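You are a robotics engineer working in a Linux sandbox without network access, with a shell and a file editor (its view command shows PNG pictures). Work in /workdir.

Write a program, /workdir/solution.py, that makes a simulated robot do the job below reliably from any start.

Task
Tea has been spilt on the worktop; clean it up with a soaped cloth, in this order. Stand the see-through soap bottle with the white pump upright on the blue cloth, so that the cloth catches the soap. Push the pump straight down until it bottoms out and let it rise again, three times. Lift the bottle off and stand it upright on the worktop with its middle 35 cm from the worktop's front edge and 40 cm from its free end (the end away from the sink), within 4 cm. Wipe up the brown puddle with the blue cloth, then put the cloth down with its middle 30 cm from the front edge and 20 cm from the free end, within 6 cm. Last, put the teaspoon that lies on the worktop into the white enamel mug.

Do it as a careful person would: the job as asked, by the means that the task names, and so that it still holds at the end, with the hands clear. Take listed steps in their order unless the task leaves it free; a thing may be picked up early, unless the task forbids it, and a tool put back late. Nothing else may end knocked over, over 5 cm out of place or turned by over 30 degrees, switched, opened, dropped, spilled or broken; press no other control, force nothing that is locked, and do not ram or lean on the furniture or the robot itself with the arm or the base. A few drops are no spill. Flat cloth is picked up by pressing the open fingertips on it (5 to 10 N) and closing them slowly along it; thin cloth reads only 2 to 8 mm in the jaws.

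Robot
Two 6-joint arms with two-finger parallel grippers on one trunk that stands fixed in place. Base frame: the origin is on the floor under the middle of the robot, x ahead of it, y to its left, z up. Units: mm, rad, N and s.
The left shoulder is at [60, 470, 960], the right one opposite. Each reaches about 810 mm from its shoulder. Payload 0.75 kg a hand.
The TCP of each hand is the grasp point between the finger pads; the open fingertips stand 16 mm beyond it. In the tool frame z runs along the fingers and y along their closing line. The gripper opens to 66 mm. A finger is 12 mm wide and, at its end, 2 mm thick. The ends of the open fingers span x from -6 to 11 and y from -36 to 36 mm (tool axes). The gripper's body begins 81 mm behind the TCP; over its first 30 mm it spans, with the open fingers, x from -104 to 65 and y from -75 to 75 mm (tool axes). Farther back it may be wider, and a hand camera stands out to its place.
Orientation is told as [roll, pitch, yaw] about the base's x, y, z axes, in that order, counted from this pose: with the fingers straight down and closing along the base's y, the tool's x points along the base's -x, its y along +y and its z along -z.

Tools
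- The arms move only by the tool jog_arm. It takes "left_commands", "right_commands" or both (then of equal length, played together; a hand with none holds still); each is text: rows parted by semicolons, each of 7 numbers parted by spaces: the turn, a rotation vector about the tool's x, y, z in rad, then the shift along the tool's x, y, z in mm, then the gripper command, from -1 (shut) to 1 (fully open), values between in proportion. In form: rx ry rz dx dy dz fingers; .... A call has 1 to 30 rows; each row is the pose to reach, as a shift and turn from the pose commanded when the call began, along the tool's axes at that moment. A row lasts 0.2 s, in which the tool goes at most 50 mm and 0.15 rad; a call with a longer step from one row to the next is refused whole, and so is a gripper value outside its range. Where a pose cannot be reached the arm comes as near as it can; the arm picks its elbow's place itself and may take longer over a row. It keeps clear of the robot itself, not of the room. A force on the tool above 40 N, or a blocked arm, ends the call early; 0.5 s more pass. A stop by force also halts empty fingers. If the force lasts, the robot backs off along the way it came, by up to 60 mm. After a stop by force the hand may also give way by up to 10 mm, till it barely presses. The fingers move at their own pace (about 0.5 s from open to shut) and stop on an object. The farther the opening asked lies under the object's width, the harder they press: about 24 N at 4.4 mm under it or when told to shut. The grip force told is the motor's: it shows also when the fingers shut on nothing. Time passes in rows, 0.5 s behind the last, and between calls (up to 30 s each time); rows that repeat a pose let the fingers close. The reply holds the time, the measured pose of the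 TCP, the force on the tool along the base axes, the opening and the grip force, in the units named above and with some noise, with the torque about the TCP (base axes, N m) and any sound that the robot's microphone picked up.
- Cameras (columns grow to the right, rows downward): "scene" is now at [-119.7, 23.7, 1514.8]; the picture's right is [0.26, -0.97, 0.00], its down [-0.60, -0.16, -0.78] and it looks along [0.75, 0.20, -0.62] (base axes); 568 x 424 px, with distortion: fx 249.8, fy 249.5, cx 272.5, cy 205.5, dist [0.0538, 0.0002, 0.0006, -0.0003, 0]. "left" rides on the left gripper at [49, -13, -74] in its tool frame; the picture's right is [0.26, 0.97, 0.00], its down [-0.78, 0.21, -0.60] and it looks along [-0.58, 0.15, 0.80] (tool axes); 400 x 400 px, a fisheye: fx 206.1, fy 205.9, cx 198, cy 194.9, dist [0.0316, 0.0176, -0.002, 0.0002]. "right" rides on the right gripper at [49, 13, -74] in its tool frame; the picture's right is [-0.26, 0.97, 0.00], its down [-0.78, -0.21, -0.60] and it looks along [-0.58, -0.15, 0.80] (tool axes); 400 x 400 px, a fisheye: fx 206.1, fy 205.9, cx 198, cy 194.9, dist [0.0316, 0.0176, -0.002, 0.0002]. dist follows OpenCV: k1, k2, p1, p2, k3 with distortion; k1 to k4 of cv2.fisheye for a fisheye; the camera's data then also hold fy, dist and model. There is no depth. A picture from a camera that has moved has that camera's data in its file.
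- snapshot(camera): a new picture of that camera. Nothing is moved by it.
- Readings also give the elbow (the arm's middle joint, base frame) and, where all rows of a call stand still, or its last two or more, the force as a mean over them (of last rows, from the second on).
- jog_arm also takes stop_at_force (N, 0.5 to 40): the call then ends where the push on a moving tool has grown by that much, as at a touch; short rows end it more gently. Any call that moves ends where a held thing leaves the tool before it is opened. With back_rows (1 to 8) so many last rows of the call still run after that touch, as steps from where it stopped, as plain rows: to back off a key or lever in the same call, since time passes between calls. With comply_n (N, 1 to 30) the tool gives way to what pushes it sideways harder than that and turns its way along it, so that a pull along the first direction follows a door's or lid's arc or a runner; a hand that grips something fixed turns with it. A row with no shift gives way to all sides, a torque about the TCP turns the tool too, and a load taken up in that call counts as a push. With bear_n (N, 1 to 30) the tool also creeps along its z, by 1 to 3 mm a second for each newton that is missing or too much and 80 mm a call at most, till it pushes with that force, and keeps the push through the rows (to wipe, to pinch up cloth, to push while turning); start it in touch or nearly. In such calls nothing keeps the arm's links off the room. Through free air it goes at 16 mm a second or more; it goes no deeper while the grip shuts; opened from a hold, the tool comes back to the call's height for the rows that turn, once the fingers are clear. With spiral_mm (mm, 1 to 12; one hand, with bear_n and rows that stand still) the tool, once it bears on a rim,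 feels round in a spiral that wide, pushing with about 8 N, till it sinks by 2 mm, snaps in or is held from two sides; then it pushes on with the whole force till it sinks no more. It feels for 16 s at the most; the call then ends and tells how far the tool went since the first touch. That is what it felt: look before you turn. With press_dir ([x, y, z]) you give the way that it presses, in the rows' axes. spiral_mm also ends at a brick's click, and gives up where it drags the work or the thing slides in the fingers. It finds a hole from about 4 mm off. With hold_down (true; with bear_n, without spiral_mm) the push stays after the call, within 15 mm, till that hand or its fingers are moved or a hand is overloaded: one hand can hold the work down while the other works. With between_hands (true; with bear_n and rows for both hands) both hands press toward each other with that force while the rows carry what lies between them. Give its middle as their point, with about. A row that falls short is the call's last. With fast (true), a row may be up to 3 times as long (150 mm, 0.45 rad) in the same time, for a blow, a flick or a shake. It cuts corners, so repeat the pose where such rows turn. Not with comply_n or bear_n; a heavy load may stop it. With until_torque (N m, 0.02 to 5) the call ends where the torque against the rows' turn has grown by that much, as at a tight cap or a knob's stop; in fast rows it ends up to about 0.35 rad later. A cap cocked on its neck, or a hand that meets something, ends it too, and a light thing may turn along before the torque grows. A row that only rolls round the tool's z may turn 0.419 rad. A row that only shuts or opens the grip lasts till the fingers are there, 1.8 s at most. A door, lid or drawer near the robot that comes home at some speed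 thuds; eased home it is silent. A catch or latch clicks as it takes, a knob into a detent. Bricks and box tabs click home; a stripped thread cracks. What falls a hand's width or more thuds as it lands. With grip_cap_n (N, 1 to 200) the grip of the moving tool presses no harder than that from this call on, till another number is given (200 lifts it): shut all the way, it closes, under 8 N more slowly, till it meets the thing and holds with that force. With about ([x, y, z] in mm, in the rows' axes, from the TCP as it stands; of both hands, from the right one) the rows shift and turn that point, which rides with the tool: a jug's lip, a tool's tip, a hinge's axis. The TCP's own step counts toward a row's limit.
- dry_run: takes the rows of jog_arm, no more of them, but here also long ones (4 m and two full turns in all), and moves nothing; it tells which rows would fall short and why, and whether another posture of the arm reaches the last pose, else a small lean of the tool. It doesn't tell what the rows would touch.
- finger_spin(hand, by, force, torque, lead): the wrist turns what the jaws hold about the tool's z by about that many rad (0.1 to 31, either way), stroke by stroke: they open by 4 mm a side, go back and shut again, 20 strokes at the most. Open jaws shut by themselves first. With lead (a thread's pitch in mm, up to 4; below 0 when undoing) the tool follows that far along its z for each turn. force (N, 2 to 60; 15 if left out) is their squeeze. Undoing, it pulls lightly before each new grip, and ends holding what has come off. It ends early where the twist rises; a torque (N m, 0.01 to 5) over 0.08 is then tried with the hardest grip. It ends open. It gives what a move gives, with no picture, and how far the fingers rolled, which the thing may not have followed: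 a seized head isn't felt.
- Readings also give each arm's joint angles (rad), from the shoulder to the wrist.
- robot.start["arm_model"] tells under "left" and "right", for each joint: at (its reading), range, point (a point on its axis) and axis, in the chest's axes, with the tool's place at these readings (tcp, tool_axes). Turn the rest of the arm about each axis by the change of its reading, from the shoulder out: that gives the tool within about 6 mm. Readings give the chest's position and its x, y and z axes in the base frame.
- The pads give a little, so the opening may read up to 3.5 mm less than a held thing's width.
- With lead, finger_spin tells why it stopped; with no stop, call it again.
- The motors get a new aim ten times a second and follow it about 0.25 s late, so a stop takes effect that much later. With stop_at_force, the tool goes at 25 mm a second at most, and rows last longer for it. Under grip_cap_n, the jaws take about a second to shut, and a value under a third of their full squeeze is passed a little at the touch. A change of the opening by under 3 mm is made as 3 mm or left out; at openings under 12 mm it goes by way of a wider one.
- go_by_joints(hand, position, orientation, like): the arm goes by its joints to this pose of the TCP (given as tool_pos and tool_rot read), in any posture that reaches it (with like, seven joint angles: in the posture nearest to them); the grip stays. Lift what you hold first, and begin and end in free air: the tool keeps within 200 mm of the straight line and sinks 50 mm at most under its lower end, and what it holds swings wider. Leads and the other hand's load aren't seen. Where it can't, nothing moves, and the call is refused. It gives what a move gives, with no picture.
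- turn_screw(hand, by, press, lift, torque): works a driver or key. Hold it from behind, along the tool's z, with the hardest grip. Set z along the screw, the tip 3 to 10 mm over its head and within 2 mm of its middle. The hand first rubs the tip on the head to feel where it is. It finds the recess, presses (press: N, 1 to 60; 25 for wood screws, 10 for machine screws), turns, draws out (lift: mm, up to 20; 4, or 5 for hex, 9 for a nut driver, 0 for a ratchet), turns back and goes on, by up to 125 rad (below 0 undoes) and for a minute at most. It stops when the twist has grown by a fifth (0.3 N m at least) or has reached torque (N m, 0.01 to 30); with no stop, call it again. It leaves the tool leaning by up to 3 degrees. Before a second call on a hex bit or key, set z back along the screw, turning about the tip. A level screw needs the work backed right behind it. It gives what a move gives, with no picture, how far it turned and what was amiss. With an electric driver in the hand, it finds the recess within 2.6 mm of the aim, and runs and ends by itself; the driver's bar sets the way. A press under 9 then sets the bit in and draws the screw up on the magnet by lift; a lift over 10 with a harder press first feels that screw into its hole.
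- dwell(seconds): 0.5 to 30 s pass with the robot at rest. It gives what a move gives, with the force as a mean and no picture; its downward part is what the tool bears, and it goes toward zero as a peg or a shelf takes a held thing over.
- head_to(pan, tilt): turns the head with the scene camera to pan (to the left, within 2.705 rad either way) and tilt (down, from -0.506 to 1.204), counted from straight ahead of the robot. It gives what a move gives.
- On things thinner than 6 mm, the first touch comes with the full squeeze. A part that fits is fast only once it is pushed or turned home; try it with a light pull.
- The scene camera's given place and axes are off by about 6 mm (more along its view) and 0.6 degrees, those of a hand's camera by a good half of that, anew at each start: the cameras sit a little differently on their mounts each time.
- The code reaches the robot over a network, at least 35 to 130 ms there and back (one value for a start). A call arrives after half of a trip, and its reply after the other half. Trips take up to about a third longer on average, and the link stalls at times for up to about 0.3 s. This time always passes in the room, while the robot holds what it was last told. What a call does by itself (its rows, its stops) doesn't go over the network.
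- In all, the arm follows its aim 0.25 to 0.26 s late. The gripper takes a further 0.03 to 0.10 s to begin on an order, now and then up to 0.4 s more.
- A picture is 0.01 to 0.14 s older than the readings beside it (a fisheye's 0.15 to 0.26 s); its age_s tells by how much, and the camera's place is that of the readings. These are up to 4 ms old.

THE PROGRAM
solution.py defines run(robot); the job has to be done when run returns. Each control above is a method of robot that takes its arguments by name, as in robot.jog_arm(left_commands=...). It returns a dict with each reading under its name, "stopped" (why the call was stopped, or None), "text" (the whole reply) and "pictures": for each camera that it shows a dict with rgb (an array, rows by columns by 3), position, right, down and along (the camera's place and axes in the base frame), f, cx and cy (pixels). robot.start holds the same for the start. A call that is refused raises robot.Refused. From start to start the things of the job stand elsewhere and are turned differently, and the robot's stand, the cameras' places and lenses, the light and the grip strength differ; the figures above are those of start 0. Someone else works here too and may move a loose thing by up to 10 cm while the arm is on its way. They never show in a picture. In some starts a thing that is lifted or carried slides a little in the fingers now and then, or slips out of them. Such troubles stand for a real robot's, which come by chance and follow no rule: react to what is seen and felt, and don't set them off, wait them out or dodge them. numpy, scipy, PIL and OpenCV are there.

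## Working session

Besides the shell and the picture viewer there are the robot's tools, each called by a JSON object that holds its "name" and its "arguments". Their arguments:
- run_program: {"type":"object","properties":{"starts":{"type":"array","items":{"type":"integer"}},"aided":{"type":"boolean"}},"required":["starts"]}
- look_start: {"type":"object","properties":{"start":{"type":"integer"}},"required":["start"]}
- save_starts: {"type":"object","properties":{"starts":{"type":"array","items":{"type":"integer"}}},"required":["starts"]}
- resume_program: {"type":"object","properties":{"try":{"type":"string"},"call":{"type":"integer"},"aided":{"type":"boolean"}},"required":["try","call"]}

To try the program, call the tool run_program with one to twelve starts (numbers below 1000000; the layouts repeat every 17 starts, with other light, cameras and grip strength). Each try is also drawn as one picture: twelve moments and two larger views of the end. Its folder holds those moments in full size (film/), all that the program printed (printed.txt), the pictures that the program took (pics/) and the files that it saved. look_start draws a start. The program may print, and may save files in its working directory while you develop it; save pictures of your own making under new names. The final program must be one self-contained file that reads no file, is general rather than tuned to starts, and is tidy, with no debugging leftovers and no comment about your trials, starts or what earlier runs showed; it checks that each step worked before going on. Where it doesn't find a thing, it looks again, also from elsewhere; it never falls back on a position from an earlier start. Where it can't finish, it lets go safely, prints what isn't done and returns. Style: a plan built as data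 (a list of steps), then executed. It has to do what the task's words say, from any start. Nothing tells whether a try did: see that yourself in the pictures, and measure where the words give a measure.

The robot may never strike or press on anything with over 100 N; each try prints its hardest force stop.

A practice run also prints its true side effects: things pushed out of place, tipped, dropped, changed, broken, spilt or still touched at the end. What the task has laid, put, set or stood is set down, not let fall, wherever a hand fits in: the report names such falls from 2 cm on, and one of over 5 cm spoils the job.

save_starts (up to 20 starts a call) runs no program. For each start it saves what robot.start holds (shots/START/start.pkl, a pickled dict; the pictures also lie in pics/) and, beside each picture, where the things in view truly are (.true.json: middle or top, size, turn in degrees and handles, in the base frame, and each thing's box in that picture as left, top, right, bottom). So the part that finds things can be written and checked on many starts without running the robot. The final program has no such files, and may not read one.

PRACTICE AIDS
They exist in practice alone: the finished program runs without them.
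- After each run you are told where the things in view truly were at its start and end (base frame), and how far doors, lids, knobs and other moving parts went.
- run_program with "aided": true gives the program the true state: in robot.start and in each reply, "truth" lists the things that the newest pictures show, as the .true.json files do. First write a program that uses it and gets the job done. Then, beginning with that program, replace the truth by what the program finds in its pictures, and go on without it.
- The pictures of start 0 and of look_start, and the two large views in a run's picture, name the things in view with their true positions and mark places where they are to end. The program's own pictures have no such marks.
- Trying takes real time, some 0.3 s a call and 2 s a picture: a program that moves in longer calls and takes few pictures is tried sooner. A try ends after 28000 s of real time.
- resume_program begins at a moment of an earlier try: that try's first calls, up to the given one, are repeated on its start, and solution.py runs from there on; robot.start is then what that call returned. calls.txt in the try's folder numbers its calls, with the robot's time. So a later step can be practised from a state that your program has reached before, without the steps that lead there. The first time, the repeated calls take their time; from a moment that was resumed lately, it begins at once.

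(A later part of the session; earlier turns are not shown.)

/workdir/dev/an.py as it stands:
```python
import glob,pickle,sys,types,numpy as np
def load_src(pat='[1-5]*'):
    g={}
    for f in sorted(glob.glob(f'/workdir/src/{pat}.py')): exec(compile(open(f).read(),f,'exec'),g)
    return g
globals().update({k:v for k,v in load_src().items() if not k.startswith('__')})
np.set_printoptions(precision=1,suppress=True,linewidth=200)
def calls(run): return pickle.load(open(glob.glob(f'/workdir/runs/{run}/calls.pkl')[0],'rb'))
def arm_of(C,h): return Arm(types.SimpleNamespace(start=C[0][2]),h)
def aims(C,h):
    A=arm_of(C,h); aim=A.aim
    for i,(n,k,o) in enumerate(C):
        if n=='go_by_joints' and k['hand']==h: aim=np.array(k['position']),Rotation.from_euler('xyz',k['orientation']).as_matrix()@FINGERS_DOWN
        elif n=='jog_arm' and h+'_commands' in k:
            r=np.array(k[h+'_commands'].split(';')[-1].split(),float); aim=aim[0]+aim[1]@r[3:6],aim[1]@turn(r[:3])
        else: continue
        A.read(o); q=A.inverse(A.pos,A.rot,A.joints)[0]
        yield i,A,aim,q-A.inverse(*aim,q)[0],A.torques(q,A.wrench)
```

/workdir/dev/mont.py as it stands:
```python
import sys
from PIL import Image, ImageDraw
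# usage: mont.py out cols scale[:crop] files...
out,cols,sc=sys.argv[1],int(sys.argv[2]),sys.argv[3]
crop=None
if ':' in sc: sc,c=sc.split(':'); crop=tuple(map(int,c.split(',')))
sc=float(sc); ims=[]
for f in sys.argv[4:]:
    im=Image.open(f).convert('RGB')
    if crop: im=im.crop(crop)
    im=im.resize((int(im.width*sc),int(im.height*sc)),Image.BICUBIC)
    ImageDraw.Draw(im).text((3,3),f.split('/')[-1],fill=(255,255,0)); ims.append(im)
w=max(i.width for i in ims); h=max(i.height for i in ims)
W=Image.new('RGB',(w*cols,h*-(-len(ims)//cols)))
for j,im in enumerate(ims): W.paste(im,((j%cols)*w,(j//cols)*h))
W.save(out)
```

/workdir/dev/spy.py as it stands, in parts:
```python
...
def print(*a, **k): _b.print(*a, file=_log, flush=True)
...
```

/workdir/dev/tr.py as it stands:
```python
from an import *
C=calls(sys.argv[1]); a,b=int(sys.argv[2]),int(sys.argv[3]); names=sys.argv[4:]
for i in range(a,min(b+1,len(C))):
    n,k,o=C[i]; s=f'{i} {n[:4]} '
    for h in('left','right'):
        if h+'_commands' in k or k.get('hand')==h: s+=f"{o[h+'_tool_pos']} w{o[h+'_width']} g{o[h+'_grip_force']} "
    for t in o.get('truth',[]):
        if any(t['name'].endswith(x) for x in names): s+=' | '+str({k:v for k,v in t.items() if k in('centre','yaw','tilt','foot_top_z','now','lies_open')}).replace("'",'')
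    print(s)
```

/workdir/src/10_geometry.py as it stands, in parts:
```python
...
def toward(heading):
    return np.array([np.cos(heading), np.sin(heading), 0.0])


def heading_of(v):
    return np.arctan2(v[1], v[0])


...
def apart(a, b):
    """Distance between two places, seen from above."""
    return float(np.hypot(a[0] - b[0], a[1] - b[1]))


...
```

```bash
cd /workdir && cat src/50_job.py; cat dev/spy.py; cat dev/mk.sh dev/lg.sh
```

```text
# ---------------------------------------------------------------- the job

class Job:
    """The arms, and what is known so far."""

    GAZES = [(0.15, 0.8), (0.35, 0.72), (-0.1, 0.88)]       # pan and tilt of the head

    def __init__(self, robot):
        self.robot = robot
        self.left, self.right = Arm(robot, "left"), Arm(robot, "right")
        self.gaze = self.worktop = self.tea = self.soap = self.collar = None
        self.holding = None                 # the arm that holds something
        self.scene_error = np.zeros(3)      # from where the scene camera sees a place to where the left hand finds it

    def scene(self, gaze=GAZES[0]):
        if gaze != self.gaze:
            self.robot.head_to(pan=gaze[0], tilt=gaze[1])
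            self.gaze = gaze
        return Picture(self.robot.snapshot(camera="scene")["pictures"]["scene"])

    def find(self, finder):
        """Look for a thing from one direction after another."""
        for gaze in self.GAZES:
            try:
                return finder(self.scene(gaze), self.worktop)
            except Trouble as trouble:
                print('not found', trouble)
                reason = trouble
        raise reason

    def withdraw(self):
        """Set down what is held, and bring both hands back to their rest."""
        if self.holding:
            self.holding.move(self.holding.pos - 5 * UP)
            self.holding.lower(130)
            self.holding.load, self.holding = 0.0, None
        self.collar = None
        for arm in (self.left, self.right):
            if np.linalg.norm(arm.pos - arm.zero_pos) > 25:
                if arm.grip < OPEN - 1:
                    arm.jaws(OPEN)
                arm.move(arm.pos - 90 * arm.rot[:, 2])
                arm.travel(arm.zero)


def survey(job):
    job.worktop = job.find(lambda picture, _: Worktop(picture))
    job.tea = job.find(find_puddle)
    print('corner', job.worktop.corner, 'tea', job.tea.mean(0))


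# ---------------------------------------------------------------- the bottle

def see_bottle(picture, collar, doubt, least=0.27):
    """The bottle's pose in a picture, if it is within about doubt mm of the given one."""
    collar, fit = fit_outline(picture, bottle_outline, collar, [doubt, doubt, 8, 0.04, 0.04, 0.1])
    print('bottle fit', collar[:3], np.degrees(collar[3:]), round(fit, 2))
    if fit < least:
        raise Trouble("the bottle is not where it was expected")
    return collar


def take_bottle(job):
    """Grip the collar from the side, away from the nozzle. Returns the collar's pose."""
    arm = job.left
    seen = collar = job.find(find_bottle)
    print('seen', seen)
    heading = next(h for h in arm.bearing(seen[:3]) + np.radians([-25, -45, 25, 45, -65, 65])
                   if np.cos(h - seen[5]) > -0.5)
    level = hand_axes(heading, np.radians(78), np.pi)
    arm.travel(arm.posture(seen[:3] - level @ (PAD + 160 * UP), level), OPEN)
    for back, doubt in ((85, 18), (35, 8), (0, 6), (0, 4), (0, 4)):
        collar = see_bottle(arm.look(), collar, doubt)
        if np.all(abs((collar[:3] - arm.at(PAD)) @ arm.rot - [2, 0, 0]) < [4, 4, 6]):
            break
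        rot = turn(np.r_[collar[3:5], 0]) @ level
        arm.move(collar[:3] - rot @ (PAD + back * UP), rot, pace=20 if back else 12)
    else:
        raise Trouble("the fingers did not get round the collar")
    job.scene_error = (collar[:3] - seen[:3]) * [1, 1, 0]
    arm.jaws(0)
    if not 22 < arm.width < 35:
        raise Trouble("the fingers did not close on the collar")
    job.holding, arm.load = arm, 5.0
    return collar


def carry_bottle(job, collar, target):
    """Carry the held bottle low over the worktop, watching how it hangs, and stand it at the target."""
    arm = job.left
    standing, first_bearing, first_rot = collar[2], arm.bearing(collar[:3]), arm.rot
    stages = int(apart(collar, target) / 90) + 1
    for place in np.linspace(at_height(collar, standing), at_height(target, standing), stages + 1) + 35 * UP:
        grip = (collar[:3] - arm.pos) @ arm.rot
        swing = arm.bearing(place) - arm.bearing(collar[:3])
        rot = turn((arm.bearing(place) - first_bearing) * UP) @ first_rot
        arm.move(place - rot @ grip, rot, pace=14)
        if arm.width < 4:
            raise Trouble("the bottle slipped out")
        collar = see_bottle(arm.look(), np.r_[arm.at(grip) - 4 * UP, collar[3:5], collar[5] + swing], 5, least=0.2)
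        print('grip', (collar[:3] - arm.at(PAD)) @ arm.rot, 'clear', collar[2] - standing)
        if collar[2] < standing + 20:
            arm.move(arm.pos + (standing + 35 - collar[2]) * UP, pace=10)
            collar[2] = standing + 35
    grip = (collar[:3] - arm.pos) @ arm.rot
    arm.move(at_height(target, standing + 10) - arm.rot @ grip, pace=8)
    if not arm.lower(30):
        raise Trouble("the bottle did not come to stand")
    job.holding, arm.load = None, 0.0
    arm.jaws(48)
    arm.move(arm.at(grip) - arm.rot @ PAD, pace=8)
    job.withdraw()


def stand_bottle_on_cloth(job):
    cloth = job.find(find_cloth).mean(0)
    collar = take_bottle(job)
    nozzle = collar[5] + job.left.bearing(cloth) - job.left.bearing(collar[:3])
    carry_bottle(job, collar, cloth - 30 * toward(nozzle))


def push_pump(job):
    arm = job.left

    def head(above):
        return placed(job.collar, (PUMP_TOP_Z - COLLAR_Z) * UP[None])[0] + above * UP

    if job.collar is None:
        job.collar = job.find(find_bottle)
        rot = arm.leaning(head(50))
        arm.travel(arm.posture(head(50) - rot @ TIP, rot), OPEN)
        job.collar = see_bottle(arm.look(), job.collar, 16)
        arm.move(head(30) - rot @ TIP, rot)
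    picture = arm.look()
    job.collar = see_bottle(picture, job.collar, 6)
    job.soap = at_height(job.collar[:3] + NOZZLE_REACH * toward(job.collar[5]), WORKTOP_Z)
    rot = arm.rot
    arm.jaws(0)
    arm.move(head(8) - rot @ TIP, rot, pace=8)
    still = np.zeros((12, 3))
    arm.bear(15, still)
    for force in (19, 23, 27):
        before = arm.pos[2]
        arm.bear(force, still[:6])
        if before - arm.pos[2] < 0.8:
            break
    sunk = head(0)[2] - arm.at(TIP)[2]
    print('sunk', sunk, 'off', arm.at(TIP) - head(0))
    arm.move(head(30) - rot @ TIP, rot, pace=8)
    arm.jaws(OPEN)


def stand_bottle_at(job, from_front, from_end):
    job.withdraw()
    goal = job.worktop.place(from_front, from_end)
    collar = take_bottle(job)
    carry_bottle(job, collar, goal + job.scene_error)
    picture = job.scene()
    collar = find_bottle(picture, job.worktop)
    print('at goal', collar[:3] - goal, see_bottle(picture, collar, 10, 0)[:3] - goal)


# ---------------------------------------------------------------- the cloth

def pinch_cloth(job, place, rot):
    arm = job.left
    place = at_height(place, WORKTOP_Z)
    arm.travel(arm.posture(place + 90 * UP - rot @ TIP, rot), OPEN)
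    arm.look()
    arm.move(place + 18 * UP - rot @ TIP, rot, pace=15)
    arm.bear(7, np.zeros((12, 3)))
    arm.bear(7, np.zeros((16, 3)), grip=np.linspace(OPEN, -15, 16).clip(0))
    if arm.width < 1.5:
        raise Trouble("the fingers caught no cloth")
    job.holding = arm


def drag_cloth(job, place):
    arm = job.left
    if arm.at(TIP)[2] < WORKTOP_Z + 20:
        arm.move(arm.pos + 20 * UP, pace=10)
    arm.move(at_height(place, WORKTOP_Z + 32) - arm.rot @ TIP, pace=18)
    if arm.width < 1.5:
        raise Trouble("the cloth slipped out")


def wipe_puddle(job):
    arm, worktop = job.left, job.worktop
    tea = job.tea + job.scene_error
    middle = tea.mean(0)
    radius = np.linalg.norm(tea - middle, axis=1).max()
    cloth = job.find(find_cloth)
    pinch_cloth(job, job.soap if job.soap is not None else cloth.mean(0),
                arm.leaning(middle + (radius + 5) * toward(arm.bearing(middle)), least=0.5))
    corners = [middle + radius * (depth * worktop.back + lane * worktop.along)
               for lane in (0, -0.65, 0.65) for depth in (-1.3, 1.1, -1.3)]
    drag_cloth(job, corners[0])
    arm.move(arm.pos - 15 * UP, pace=8)
    arm.bear(7, np.zeros((6, 3)))
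    for a, b, c in zip(corners[0::3], corners[1::3], corners[2::3]):
        here = at_height(arm.at(TIP), WORKTOP_Z)
        arm.bear(7, np.vstack([np.linspace(here, a, 4)[1:], np.linspace(a, b, 10)[1:], np.linspace(b, c, 10)[1:]]) - here)
    drag_cloth(job, middle - 220 * worktop.back - 30 * worktop.along)
    print('tea left', len(find_tea(job.scene(), worktop, 30)))


def lay_cloth_at(job, from_front, from_end):
    arm = job.left
    goal = job.worktop.place(from_front, from_end)
    drag_cloth(job, goal + job.scene_error + 25 * job.worktop.back)
    arm.move(arm.pos - 15 * UP, pace=8)
    job.holding = None
    job.withdraw()
    print('cloth off', job.find(find_cloth).mean(0) - goal)


# ---------------------------------------------------------------- the spoon

def clearance(pos, rot, posts):
    """How far the hand's bulk keeps from the worktop and from upright cylinders (middle, radius, height)."""
    points = pos + BULK @ rot.T
    heights = points[:, 2] - WORKTOP_Z
    return min(heights.min(), *(np.maximum(np.hypot(*(points - middle)[:, :2].T) - radius, heights - height).min()
                                for middle, radius, height in posts))


def posts_of(rim, collar):
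    return [(rim, MUG_RADIUS + 3, MUG_HEIGHT), (rim, MUG_RADIUS + 35, MUG_HEIGHT - 8),
            (collar[:3], 36, PUMP_TOP_Z), (collar[:3] + 45 * toward(collar[5]), 25, PUMP_TOP_Z)]


def take_spoon(job, posts):
    """Pinch the handle from above. Returns the bowl's tip and the way to it, in the tool frame."""
    arm = job.right
    middle, heading = job.find(find_spoon)
    print('spoon', middle, np.degrees(heading))

    def pinch_place():
        return at_height(middle - 32 * toward(heading), WORKTOP_Z)

    def axes(lean, sideways):
        return turn(sideways * toward(heading)) @ hand_axes(heading, lean)

    def merit(leans):
        rot = axes(*leans)
        pos = pinch_place() - rot @ TIP
        return (3 * min(arm.spare_reach(pos + 40 * UP, rot), 15) + 3 * min(clearance(pos, rot, posts), 25)
                - 20 * abs(leans[0] - 0.3) - 60 * abs(leans[1]))

    leans = max(itertools.product(np.arange(-0.4, 0.5, 0.05), np.arange(-0.4, 0.41, 0.05)), key=merit)
    print('leans', leans, merit(leans))
    rot = axes(*leans)
    hover = pinch_place() + 100 * UP - rot @ TIP
    while arm.spare_reach(hover, rot) < 10:
        hover -= 5 * toward(arm.bearing(hover))
    arm.travel(arm.posture(hover, rot), OPEN)
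    for height, grip in ((40, OPEN), (10, 36)):
        middle, heading = find_spoon(arm.look(), job.worktop, near=middle)
        print('spoon', middle, np.degrees(heading))
        rot = axes(*leans)
        arm.move(pinch_place() + height * UP - rot @ TIP, rot, pace=12, grip=grip)
    if not arm.lower(25):
        raise Trouble("the fingers did not find the worktop")
    arm.look()
    arm.jaws(0)
    arm.look()
    if not 1 < arm.width < 16:
        raise Trouble("the fingers did not close on the spoon's handle")
    job.holding = arm
    way = unit(toward(heading) @ arm.rot * [1, 0, 1])
    return TIP + (7 * UP @ arm.rot) * [1, 0, 1] + way * (SPOON_LENGTH / 2 + (middle - arm.at(TIP)) @ toward(heading)), way


def put_spoon_in_mug(job):
    arm = job.right
    rim, collar = job.find(find_mug), job.find(find_bottle)
    print('rim', rim)
    tip, way = take_spoon(job, posts_of(rim, collar))
    print('tip', tip, way)

    def poses(heading, lean):
        """The hand's axes, and its places: short of the mug, over it, and with the bowl on its bottom."""
        rot = hand_axes(heading, lean, np.pi)
        over = rim + 22 * UP - rot @ tip
        slant = rot @ way * [1, 1, 0]
        return rot, over - 110 * toward(heading), over, rim - (MUG_HEIGHT - 9) * UP + 35 * slant - rot @ tip

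    def merit(choice):
        rot, short, over, down = poses(*choice)
        posts = posts_of(rim, collar)
        return (3 * min(arm.spare_reach(over, rot), 20) + 3 * min(20, *(clearance(p, rot, posts) for p in (over, down)))
                - 60 * abs(np.arccos(-(rot @ way)[2]) - 0.3) + 10 * job.worktop.holds(short + rot @ tip, 60)
                - 10 * abs(choice[0] - arm.bearing(rim)))

    choice = max(itertools.product(arm.bearing(rim) + np.radians([-40, -25, 25, 40]), np.arange(0.6, 1.5, 0.05)), key=merit)
    print('choice', np.degrees(choice), merit(choice))
    rot, short, over, down = poses(*choice)
    lifted = arm.pos + 90 * UP
    while arm.spare_reach(lifted, arm.rot) < 10:
        lifted -= 5 * toward(arm.bearing(lifted))
    arm.move(lifted, pace=15)
    arm.look()
    arm.travel(arm.posture(short, rot), pace=0.09)
    picture = arm.look(); job.scene()
    rim = find_mug(picture, job.worktop, near=rim)
    print('rim', rim)
    rot, short, over, down = poses(*choice)
    arm.move((short + over) / 2, rot, pace=15)
    arm.look()
    arm.move(over, rot, pace=15)
    arm.look(); job.scene()
    arm.move(down + 8 * UP, rot, pace=10)
    print('touch', arm.lower(14))
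    arm.look(); job.scene()
    arm.jaws(30)
    job.holding = None
    arm.move(arm.pos - 60 * arm.rot[:, 2] + 20 * UP, grip=OPEN)
    arm.look()
    job.withdraw()
    job.scene()


# ---------------------------------------------------------------- the plan

PLAN = [
    ("look over the worktop", survey, ()),
    ("stand the bottle on the cloth", stand_bottle_on_cloth, ()),
    *((f"push the pump ({count} of 3)", push_pump, ()) for count in (1, 2, 3)),
    ("stand the bottle at its place", stand_bottle_at, (350, 400)),
    ("wipe up the puddle", wipe_puddle, ()),
    ("put the cloth down at its place", lay_cloth_at, (300, 200)),
    ("put the spoon into the mug", put_spoon_in_mug, ()),
]
TRIES = 4


def run(robot):
    job = Job(robot)
    for index, (name, action, arguments) in enumerate(PLAN):
        print('=====', name)
        for _ in range(TRIES):
            try:
                action(job, *arguments)
                break
            except (Trouble, robot.Refused) as trouble:
                print(f"Could not {name}: {trouble}")
                job.withdraw()
        else:
            print("Not done: " + "; ".join(step[0] for step in PLAN[index:]))
            return
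    print("All done.")

# ---- development wrapper
import pickle as _pk, builtins as _b, traceback as _tb
np.set_printoptions(precision=2, suppress=True, linewidth=200)
_log = open('log.txt', 'w'); _calls = []
def print(*a, **k): _b.print(*a, file=_log, flush=True)
class _Spy:
    def __init__(s, r): s._r = r; s.start = r.start; s.Refused = r.Refused; s.last = r.start; _calls.append(('start', {}, r.start))
    def __getattr__(s, n):
        f = getattr(s._r, n)
        def g(**k):
            o = f(**k); _calls.append((n, k, o)); s.last = o
            h = k.get('hand') or ('left' if 'left_commands' in k else 'right' if 'right_commands' in k else None)
            opt = {a: b for a, b in k.items() if 'commands' not in a and a not in ('hand', 'orientation', 'like', 'position')}
            if h and h + '_tool_pos' in o:
                print(f"  #{len(_calls)-1} t{o['t']} {h[0].upper()} {n[:3]}{k.get(h+'_commands','').count(';')+1}", o[h+'_tool_pos'], 'F', o[h+'_wrist_force'], 'w', o[h+'_width'], opt or '', o['stopped'] or '', o.get('sound', ''))
                known = ('tool_pos','tool_rot','wrist_force','wrist_torque','width','grip_force','joint angles','elbow','chest','head pan','joints allow')
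                ex = [l for l in o['text'].split('\n') if not l.startswith('t:') and not any(x in l[:30] for x in known)]
                if ex: print('     TEXT', ex)
            else: print(f"  #{len(_calls)-1} {n}", opt)
            return o
        return g
_run = run
def run(robot):
    try: _run(_Spy(robot))
    except Exception: print(_tb.format_exc()); _b.print(_tb.format_exc()[-300:])
    finally: _pk.dump(_calls, open('calls.pkl', 'wb'))
def truth(robot, name):
    for n, k, o in _calls[::-1]:
        for t in o.get('truth', []):
            if t['name'] == name: return t
#!/bin/bash
cd /workdir; cat src/[1-5]*.py ${1:+dev/$1.py} dev/spy.py > solution.py; python -m py_compile solution.py
#!/bin/bash
# compact log: lg.sh RUN [from-pattern] [to-pattern]
sed -n "/${2:-=====}/,/${3:-ZZZZ}/p" /workdir/runs/$1/log.txt | grep -v "TEXT \['left_mean\|snapshot\|TEXT \['stops so far" | sed "s/, 'press_dir[^}]*//; s/ \+/ /g; s/, / /g" | cut -c1-${W:-170}
```

```bash
cd /workdir && ls runs/ runs/011 && ls runs/011/pics | tr '\n' ' ' && cat dev/ov.py dev/tr.py dev/mont.py && W=150 dev/lg.sh 011 "put the spoon"
```

```text
runs/:
002_start0
003_start0
003_start2
003_start5
003_start8
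004_start3
005_start0
006_start0
007_start0
007_start1
008_start0
011_start0ls: cannot access 'runs/011': No such file or directory
```

```bash
cd /workdir && cat dev/t12.py; echo ------; cat dev/t10.py; echo -----; cat shots/0/pics/000_scene.true.json | python -c "
import json,sys
d=json.load(sys.stdin)
for t in (d if isinstance(d,list) else d.get('things',d)): print(t)
"
```

```text
import an
from an import *
import json,time,io,contextlib
rng=[int(a) for a in sys.argv[1:]] or sorted(int(p.split('/')[-1]) for p in glob.glob('/workdir/shots/*'))
maps=[]; pk=TopView.peak
def peak(s,sc): maps.append((s.points,sc)); return pk(s,sc)
TopView.peak=peak
def margin(c,r):
    pts=maps[0][0]; sc=np.max([m[1] for m in maps],0); maps.clear(); d=np.hypot(*(pts[...,:2]-c[:2]).transpose(2,0,1))
    f=np.where(d>r,sc,-9); k=np.unravel_index(f.argmax(),f.shape)
    return round(float(sc[d<42].max()),2),round(float(f.max()),2),pts[k][:2].round()
res={}
for s in rng:
    T={t['name']:t for t in json.load(open(f'/workdir/shots/{s}/pics/000_scene.true.json'))['things']}
    st=pickle.load(open(f'/workdir/shots/{s}/start.pkl','rb')); P=Picture(st['pictures']['scene'])
    with contextlib.redirect_stdout(io.StringIO()):
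        W=Worktop(P)
        for n,f,r in (('soap pump bottle',find_bottle,45),('enamel mug',find_mug,50),('teaspoon',find_spoon,90)):
            try: f(P,W)
            except Trouble: pass
            if n in T: res.setdefault(n,[]).append((s,*margin(np.array(T[n]['centre']),r)))
            maps.clear()
for n,v in res.items():
    print(n,'true min/median',min(x[1] for x in v),np.median([x[1] for x in v]),'false max',max(x[2] for x in v))
    print('  worst',*sorted(v,key=lambda x:x[1]-x[2])[:5],sep='\n   ')
------
from an import *
import json,time,io,contextlib
rng=[int(a) for a in sys.argv[1:]] or sorted(int(p.split('/')[-1]) for p in glob.glob('/workdir/shots/*'))
for s in rng:
    T={t['name']:t for t in json.load(open(f'/workdir/shots/{s}/pics/000_scene.true.json'))['things']}
    st=pickle.load(open(f'/workdir/shots/{s}/start.pkl','rb')); P=Picture(st['pictures']['scene']); out=[s]
    c=np.array(T['microfibre cloth']['centre']); t0=time.time(); f=io.StringIO()
    with contextlib.redirect_stdout(f):
      try:
        W=Worktop(P); out+=['corner',(W.corner-c-[-166,229,0])[:2],round(np.degrees(heading_of(W.back)),1)]
        out+=['cloth',(find_cloth(P,W).mean(0)-c)[:2]]
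        tea=find_tea(P,W,300); out+=['tea',(tea.mean(0)-c)[:2],len(tea)*4]
        b=find_bottle(P,W); out+=['bot',b[:2]-T['soap pump bottle']['centre'][:2],round(np.degrees(b[5]))]
        m=T['enamel mug']; mc=np.array(m['centre']); out+=['mug',(find_mug(P,W)-mc)[:2]]
        p,h=find_spoon(P,W); out+=['sp',(p-T['teaspoon']['centre'])[:2],round((np.degrees(h)-T['teaspoon']['yaw']+180)%360-180)]
      except Trouble as e: out+=[e]
    print(*out,[round(float(l.split()[-1]),2) for l in f.getvalue().splitlines()],round(time.time()-t0,1))
-----
{'name': 'soap pump bottle', 'centre': [450.0, 20.0, 991.0], 'size': [72.0, 71.0, 162.0], 'yaw': 90.0, 'tilt': 0, 'foot_top_z': [910.0, 1072.0], 'box': [309, 209, 338, 253]}
{'name': 'microfibre cloth', 'centre': [446.0, 241.0, 913.0], 'corners': [[312.0, 363.0, 913.0], [327.0, 104.0, 914.0], [589.0, 115.0, 913.0], [575.0, 374.0, 913.0]], 'top_z': 915.0, 'own_corners': [[589.0, 115.0, 913.0], [575.0, 374.0, 913.0], [312.0, 363.0, 913.0], [327.0, 104.0, 914.0]], 'lies_open': 1.0, 'box': [204, 204, 299, 270]}
{'name': 'soap pump', 'centre': [441.0, 20.0, 1104.0], 'handles': [[450.0, 20.0, 1114.0]], 'moves': 'slides', 'axis': [0.0, 0.0, -1.0], 'now': -0.0, 'shut_open': [0.0, 13.0], 'box': [323, 191, 334, 214]}
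{'name': 'left sink unit worktop', 'top': [588.0, 93.0, 910.0], 'size': [747.0, 596.0], 'yaw': -90.0}
{'name': 'teaspoon', 'centre': [398.0, -171.0, 917.0], 'size': [140.0, 29.0, 14.0], 'yaw': 123.0, 'tilt': 0, 'foot_top_z': [910.0, 924.0], 'handles': [[409.0, -187.0, 917.0]], 'box': [364, 263, 407, 278]}
{'name': 'enamel mug', 'centre': [631.0, -70.0, 950.0], 'size': [118.0, 86.0, 80.0], 'yaw': 7.0, 'tilt': 0, 'foot_top_z': [910.0, 990.0], 'handles': [[687.0, -63.0, 961.0]], 'box': [340, 191, 369, 224]}
```

```bash
cd /workdir && ls runs/011_start0 runs/011_start0/film && ls runs/011_start0/pics | grep png | tr '\n' ' ' && cat dev/ov.py dev/tr.py dev/mont.py dev/an.py && W=150 dev/lg.sh 011_start0 "put the spoon"
```

```text
runs/011_start0:
calls.pkl
calls.txt
film
film.png
log.txt
pics
printed.txt
solution.py

runs/011_start0/film:
00_0s.png
01_14s.png
02_29s.png
03_55s.png
04_91s.png
05_128s.png
06_155s.png
07_204s.png
08_279s.png
09_307s.png
10_326s.png
11_343s.png
000_left.png 000_right.png 000_scene.png 002_scene.png 003_scene.png 004_scene.png 005_scene.png 008_left.png 010_left.png 013_left.png 015_left.png 017_left.png 023_scene.png 024_scene.png 027_left.png 029_left.png 032_left.png 034_left.png 036_left.png 042_scene.png 043_scene.png 046_left.png 048_left.png 051_left.png 053_left.png 057_left.png 059_left.png 062_left.png 064_left.png 078_scene.png 080_left.png 083_left.png 092_left.png 101_left.png 112_scene.png 114_left.png 117_left.png 119_left.png 121_left.png 125_left.png 127_left.png 129_left.png 132_left.png 146_scene.png 147_scene.png 149_left.png 157_scene.png 159_left.png 174_scene.png 180_scene.png 181_scene.png 182_scene.png 183_scene.png 185_right.png 187_right.png 195_right.png 197_right.png 199_right.png 201_right.png 202_scene.png 204_right.png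 206_right.png 207_scene.png 211_right.png 212_scene.png 215_right.png 219_scene.png from an import *
from PIL import Image
def overlay(P,outline,pose,k=4,r=70,c=None,txt=''):
    pts=np.concatenate([p[0] for p in outline(pose_axes(pose).T@(P.eye-pose[:3]))]); uv=P.pixels(placed(pose,pts))
    im=cv2.resize(P.rgb,None,fx=k,fy=k,interpolation=cv2.INTER_CUBIC)
    for u in (uv+.5)*k-.5: cv2.circle(im,tuple(np.round(u*16).astype(int)),20,(255,0,0),-1,cv2.LINE_AA,4)
    c=P.pixels(pose[:3]) if c is None else c
    im=cv2.getRectSubPix(im,(2*r*k,2*r*k),tuple(map(float,c*k))); cv2.putText(im,txt,(3,14),0,.5,(255,255,0),1,cv2.LINE_AA); return im
def sheet(ims,cols,fn='/workdir/dev/z.png'):
    h=max(i.shape[0] for i in ims); w=max(i.shape[1] for i in ims)
    W=np.zeros((h*-(-len(ims)//cols),w*cols,3),np.uint8)
    for j,i in enumerate(ims): W[(j//cols)*h:(j//cols)*h+i.shape[0],(j%cols)*w:(j%cols)*w+i.shape[1]]=i
    Image.fromarray(W).save(fn)
def looks(run,hand):
    C=calls(run); A=arm_of(C,hand)
    for i,(n,k,o) in enumerate(C):
        if hand+'_tool_pos' in o: A.read(o)
        if n=='snapshot' and k['camera']==hand:
            A.robot.snapshot=lambda camera:o
            yield i,A,A.look(),C
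def tr(C,i,name):
    for n,k,o in C[:i+1][::-1]:
        for t in o.get('truth',[]):
            if t['name']==name: return t
from an import *
C=calls(sys.argv[1]); a,b=int(sys.argv[2]),int(sys.argv[3]); names=sys.argv[4:]
for i in range(a,min(b+1,len(C))):
    n,k,o=C[i]; s=f'{i} {n[:4]} '
    for h in('left','right'):
        if h+'_commands' in k or k.get('hand')==h: s+=f"{o[h+'_tool_pos']} w{o[h+'_width']} g{o[h+'_grip_force']} "
    for t in o.get('truth',[]):
        if any(t['name'].endswith(x) for x in names): s+=' | '+str({k:v for k,v in t.items() if k in('centre','yaw','tilt','foot_top_z','now','lies_open')}).replace("'",'')
    print(s)
import sys
from PIL import Image, ImageDraw
# usage: mont.py out cols scale[:crop] files...
out,cols,sc=sys.argv[1],int(sys.argv[2]),sys.argv[3]
crop=None
if ':' in sc: sc,c=sc.split(':'); crop=tuple(map(int,c.split(',')))
sc=float(sc); ims=[]
for f in sys.argv[4:]:
    im=Image.open(f).convert('RGB')
    if crop: im=im.crop(crop)
    im=im.resize((int(im.width*sc),int(im.height*sc)),Image.BICUBIC)
    ImageDraw.Draw(im).text((3,3),f.split('/')[-1],fill=(255,255,0)); ims.append(im)
w=max(i.width for i in ims); h=max(i.height for i in ims)
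W=Image.new('RGB',(w*cols,h*-(-len(ims)//cols)))
for j,im in enumerate(ims): W.paste(im,((j%cols)*w,(j//cols)*h))
W.save(out)
import glob,pickle,sys,types,numpy as np
def load_src(pat='[1-5]*'):
    g={}
    for f in sorted(glob.glob(f'/workdir/src/{pat}.py')): exec(compile(open(f).read(),f,'exec'),g)
    return g
globals().update({k:v for k,v in load_src().items() if not k.startswith('__')})
np.set_printoptions(precision=1,suppress=True,linewidth=200)
def calls(run): return pickle.load(open(glob.glob(f'/workdir/runs/{run}/calls.pkl')[0],'rb'))
def arm_of(C,h): return Arm(types.SimpleNamespace(start=C[0][2]),h)
def aims(C,h):
    A=arm_of(C,h); aim=A.aim
    for i,(n,k,o) in enumerate(C):
        if n=='go_by_joints' and k['hand']==h: aim=np.array(k['position']),Rotation.from_euler('xyz',k['orientation']).as_matrix()@FINGERS_DOWN
        elif n=='jog_arm' and h+'_commands' in k:
            r=np.array(k[h+'_commands'].split(';')[-1].split(),float); aim=aim[0]+aim[1]@r[3:6],aim[1]@turn(r[:3])
        else: continue
        A.read(o); q=A.inverse(A.pos,A.rot,A.joints)[0]
        yield i,A,aim,q-A.inverse(*aim,q)[0],A.torques(q,A.wrench)
===== put the spoon into the mug
mug score 0.5275247097015381
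bottle 0.2783891260623932
rim [623.81 -67.48 989. ]
spoon score 0.7443927526473999
spoon [ 401.81 -169.48 917. ] 123.75888374825783
leans (np.float64(0.2999999999999998) np.float64(-1.1102230246251565e-16)) 120.0
 #154 t298.8 R jog30 [419.7 -195.0 1031.2] F [-13.8 -9.1 -3.8] w 65.9 
 miss [0.14 1.06 4.43] [ 0.52 0.32 1.26 0.3 1.57 -1.64] [ 0. -0. -0.01 -0. 0. 0. ]
camera [-1.8 -0.83 -2.01] 0.6164500537512935
spoon score 0.6707231998443604
spoon [ 401.81 -178.48 917. ] 121.46705256773453
 #156 t303.0 R jog8 [418.5 -205.5 968.9] F [0.8 2.6 4.1] w 65.9 
 miss [0.01 0.23 2.14]
spoon score 0.7311671376228333
spoon [ 402.81 -180.48 917. ] 122.61296815799618
 #158 t306.6 R jog5 [420.6 -207.1 940.1] F [2.3 1.1 6.3] w 35.9 
 miss [0.57 0.3 3.34]
 #159 t307.5 R jog2 [420.5 -207.4 936.7] F [1.8 1.2 5.7] w 35.9 
 #160 t308.5 R jog2 [421.0 -207.2 932.5] F [3.0 1.4 5.7] w 35.9 
 #161 t309.5 R jog2 [420.9 -207.1 928.7] F [1.4 0.7 6.1] w 35.9 
 #162 t310.4 R jog2 [421.2 -207.5 926.0] F [2.7 0.8 9.9] w 36.3 
 #163 t311.4 R jog2 [421.7 -207.4 925.9] F [7.9 2.5 18.4] w 37.0 
 #165 t312.8 R jog3 [421.3 -207.5 925.6] F [-2.4 -1.9 12.9] w 7.4 
tip [-94.97 0. 40.35] [-0.95 0. 0.3 ]
choice [10.53 80.21] 114.99867772420012
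 #167 t315.2 R jog9 [422.5 -207.7 1016.4] F [0.9 1.3 -8.6] w 7.4 
 miss [ 1.2 -0.2 0.8]
 #169 t320.7 R jog24 [490.2 -90.6 1113.6] F [8.1 11.3 -1.5] w 7.4 
 miss [-2.24 1.3 2.15] [ 0.96 0.24 1.63 -1.63 0.77 -1.31] [ 0. -0. -0. 0.01 -0. -0.01]
mug score 0.419015496969223
rim [679.81 36.52 989. ]
 #172 t324.2 R jog13 [603.1 21.9 1113.1] F [-10.8 -16.0 -0.9] w 7.4 
 miss [ 0.59 -0.25 1.65]
 #174 t326.0 R jog6 [629.5 20.6 1082.6] F [-1.6 -0.5 3.0] w 7.4 
 miss [-27.09 -11.6 -28.85]
 #177 t328.6 R jog9 [643.3 23.6 1041.1] F [-4.5 -6.6 1.1] w 7.4 
 miss [-17.96 -9.47 14.65]
 #178 t329.5 R jog2 [644.2 23.5 1031.7] F [6.2 9.6 -1.7] w 7.4 
 #179 t330.6 R jog2 [644.7 23.5 1026.2] F [7.8 10.5 -2.1] w 7.4 
touch False
 #182 t332.1 R jog3 [645.8 22.1 1022.5] F [8.9 12.1 -4.0] w 30.6 
 #183 t333.7 R jog5 [587.2 9.3 1054.7] F [17.7 20.3 -2.5] w 65.9 
 miss [-1.04 0.76 2.08]
 #185 t335.5 R jog6 [499.5 -10.0 1071.7] F [10.2 15.0 -3.5] w 65.9 
 miss [-1.26 0.9 2.18]
 #186 t342.3 R jog30 [301.2 -470.3 1160.5] F [11.4 1.8 7.8] w 65.9 
 #187 t343.3 R jog2 [300.8 -470.3 1160.2] F [10.4 1.1 6.2] w 65.9 
 miss [0.2 0. 1.5] [-0. -0.34 1.58 0.01 1.9 0. ] [-0. 0. -0.01 0.01 0. 0. ]
All done.
```

```bash
cd /workdir/runs/011_start0/pics && python ../../../dev/mont.py /workdir/dev/z.png 4 1.0 185_right.png 187_right.png 195_right.png 197_right.png 199_right.png 201_right.png 204_right.png 206_right.png 211_right.png 215_right.png && python ../../../dev/mont.py /workdir/dev/z2.png 2 2.0:200,120,568,370 183_scene.png 202_scene.png 207_scene.png 219_scene.png
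```

```text
(no output)
```

View /workdir/dev/z.png

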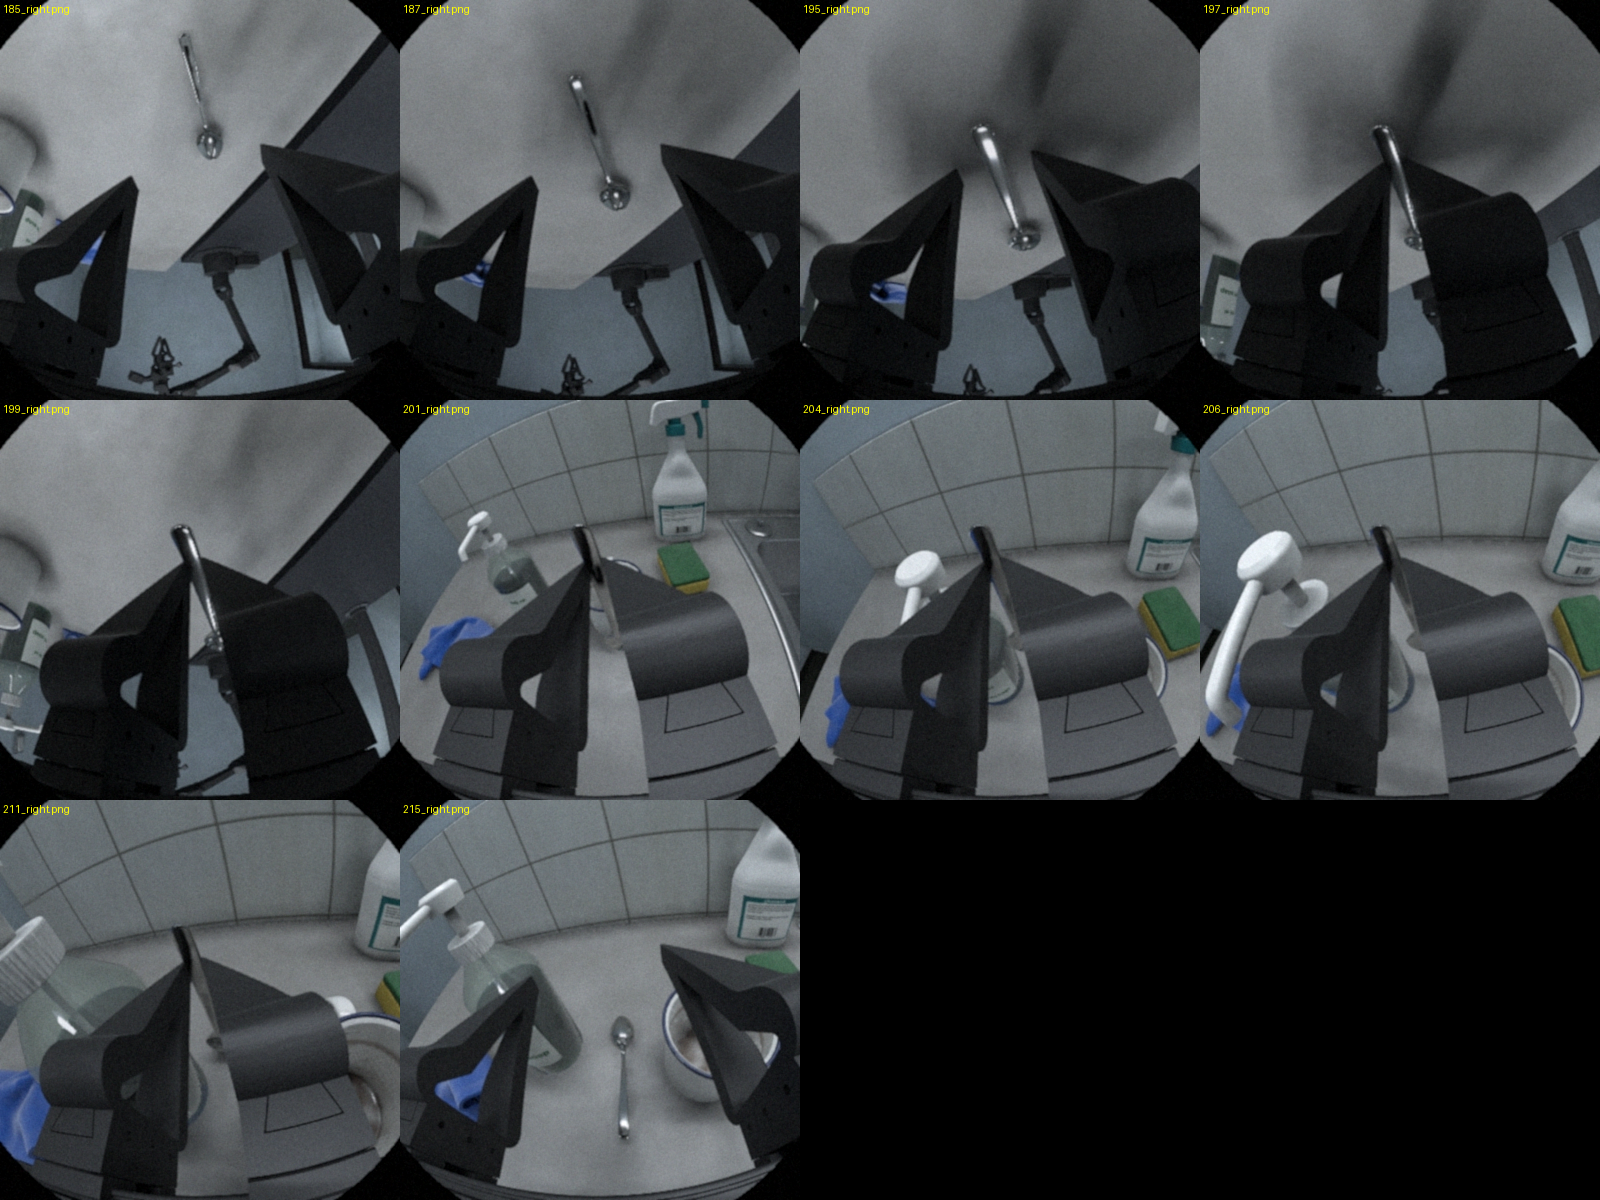

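View /workdir/dev/z2.png

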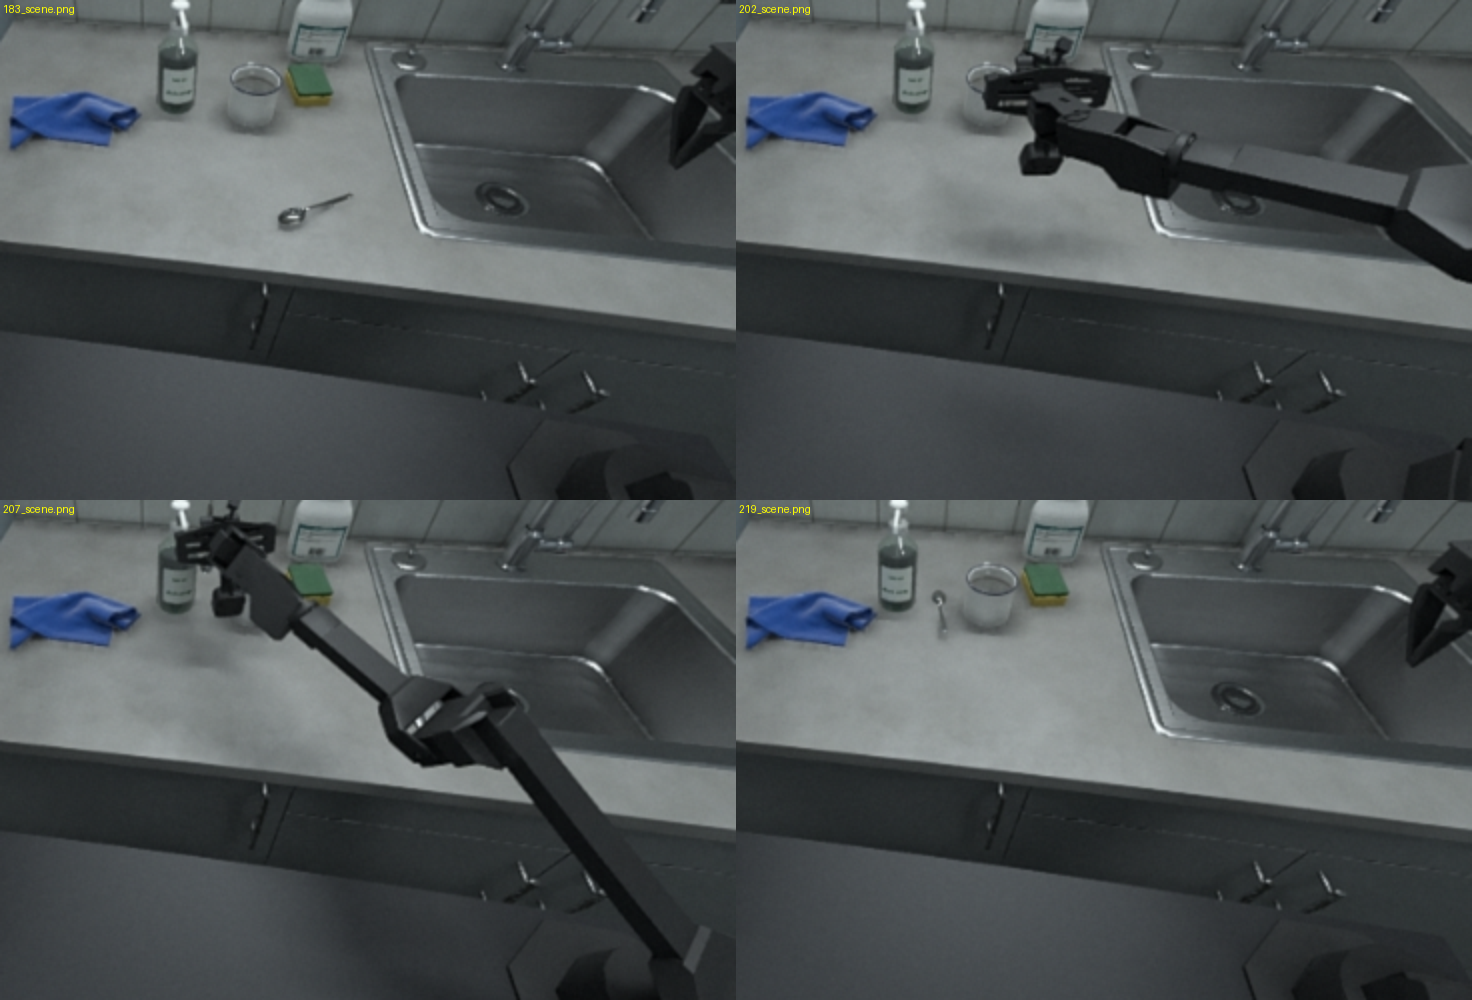

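```bash
cd /workdir/dev && grep -h -o "stopped[^]]*\|left the tool[^]]*\|held thing[^]]*" ../runs/*/log.txt | sort | uniq -c | sort -rn | head -5; python - <<'E'
from an import *
import json
for r in ['011_start0','008_start0','007_start1','006_start0','005_start0']:
    print(r,{o['stopped'] for n,k,o in calls(r) if o.get('stopped')})
C=calls('011_start0'); print({t['name'] for n,k,o in C for t in o.get('truth',[])})
for s in range(17):
    T={t['name']:t for t in json.load(open(f'/workdir/shots/{s}/pics/000_scene.true.json'))['things']}
    sp,m,w=T.get('teaspoon'),T['enamel mug'],T['left sink unit worktop']
    if not sp: print(s,'no spoon'); continue
    c=np.array(sp['centre']); h=np.radians(sp['yaw']); p=c-32*toward(h); sh=np.array([60,-470,960]); cl=np.array(T['microfibre cloth']['centre']); g=cl+[184,-171,0]
    mc=np.array(m['centre']); hd=np.array(m['handles'][0])
    print(s,'pinch r',round(apart(p,sh)),'bowl rel bearing',round((np.degrees(h-heading_of(p-sh))+180)%360-180),'pinch-goal',round(apart(p,g)),'pinch-mug',round(apart(p,mc)),'| mug r',round(apart(mc,sh)),'mug-goal',round(apart(mc,g)),'handle-goal',round(apart(hd,g)),'handle rel',round((np.degrees(heading_of(hd-mc)-heading_of(mc-sh))+180)%360-180), 'spoon',(c-cl+[166,-229,0])[:2],'mug',(mc-cl+[166,-229,0])[:2])
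E
```

```text
      1 stopped in row 11 (left hand): the held thing left the tool; the commanded pose is now the measured one'
      1 stopped in row 11 (left hand): the held thing left the tool; the commanded pose is now the measured one 
      1 stopped in row 11 (left hand): the held thing left the tool; the commanded pose is now the measured one
      1 stopped in row 1 (left hand): the force on the tool passed its limit at 40 N (the readings are from after the stop); the commanded pose is now the measured one'
      1 stopped in row 1 (left hand): the force on the tool passed its limit at 40 N (the readings are from after the stop); the commanded pose is now the measured one 
011_start0 {'stopped in row 11 (left hand): the held thing left the tool; the commanded pose is now the measured one'}
008_start0 set()
007_start1 set()
006_start0 {'stopped in row 1 (left hand): the force on the tool passed its limit at 40 N (the readings are from after the stop); the commanded pose is now the measured one'}
005_start0 set()
{'soap pump bottle', 'sink unit cupboard door', 'soap pump collar', 'microfibre cloth', 'teaspoon', 'glass cleaner trigger', 'enamel mug', 'left sink unit worktop', 'sponge', 'soap pump', 'plug', 'glass cleaner'}
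0 pinch r 448 bowl rel bearing 86 pinch-goal 343 pinch-mug 251 | mug r 697 mug-goal 140 handle-goal 145 handle rel -28 spoon [ 118. -641.] mug [ 351. -540.]
1 pinch r 587 bowl rel bearing 132 pinch-goal 198 pinch-mug 145 | mug r 563 mug-goal 272 handle-goal 247 handle rel 100 spoon [ 170. -529.] mug [ 269. -660.]
2 pinch r 408 bowl rel bearing -47 pinch-goal 385 pinch-mug 235 | mug r 571 mug-goal 258 handle-goal 315 handle rel -137 spoon [  67. -619.] mug [ 269. -645.]
3 pinch r 560 bowl rel bearing -76 pinch-goal 319 pinch-mug 207 | mug r 664 mug-goal 215 handle-goal 194 handle rel 92 spoon [ 107. -575.] mug [ 280. -603.]
4 pinch r 574 bowl rel bearing -138 pinch-goal 283 pinch-mug 230 | mug r 590 mug-goal 210 handle-goal 175 handle rel 71 spoon [  77. -476.] mug [ 252. -586.]
5 pinch r 372 bowl rel bearing 10 pinch-goal 416 pinch-mug 258 | mug r 592 mug-goal 233 handle-goal 240 handle rel 130 spoon [  40. -631.] mug [ 279. -622.]
6 pinch r 397 bowl rel bearing 52 pinch-goal 389 pinch-mug 216 | mug r 609 mug-goal 195 handle-goal 236 handle rel 160 spoon [  75. -645.] mug [ 269. -577.]
7 pinch r 530 bowl rel bearing -152 pinch-goal 295 pinch-mug 145 | mug r 626 mug-goal 211 handle-goal 162 handle rel 0 spoon [ 112. -614.] mug [ 263. -592.]
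8 pinch r 374 bowl rel bearing 49 pinch-goal 395 pinch-mug 274 | mug r 644 mug-goal 136 handle-goal 145 handle rel 129 spoon [ 117. -682.] mug [ 315. -531.]
9 pinch r 487 bowl rel bearing -143 pinch-goal 328 pinch-mug 240 | mug r 582 mug-goal 242 handle-goal 264 handle rel 146 spoon [  53. -567.] mug [ 272. -629.]
10 pinch r 421 bowl rel bearing -99 pinch-goal 365 pinch-mug 187 | mug r 591 mug-goal 214 handle-goal 249 handle rel 151 spoon [  97. -669.] mug [ 258. -593.]
11 pinch r 414 bowl rel bearing -80 pinch-goal 372 pinch-mug 324 | mug r 722 mug-goal 117 handle-goal 141 handle rel -42 spoon [  91. -656.] mug [ 364. -516.]
12 pinch r 426 bowl rel bearing -126 pinch-goal 369 pinch-mug 140 | mug r 540 mug-goal 245 handle-goal 289 handle rel -132 spoon [  52. -636.] mug [ 181. -578.]
13 pinch r 566 bowl rel bearing -133 pinch-goal 301 pinch-mug 269 | mug r 609 mug-goal 203 handle-goal 154 handle rel 8 spoon [  62. -474.] mug [ 278. -590.]
14 pinch r 469 bowl rel bearing 96 pinch-goal 389 pinch-mug 188 | mug r 644 mug-goal 252 handle-goal 308 handle rel -131 spoon [  66. -666.] mug [ 270. -639.]
15 pinch r 469 bowl rel bearing -62 pinch-goal 302 pinch-mug 229 | mug r 551 mug-goal 255 handle-goal 292 handle rel 171 spoon [ 107. -532.] mug [ 272. -643.]
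16 pinch r 537 bowl rel bearing -122 pinch-goal 300 pinch-mug 166 | mug r 615 mug-goal 218 handle-goal 254 handle rel -100 spoon [ 104. -582.] mug [ 252. -595.]
```

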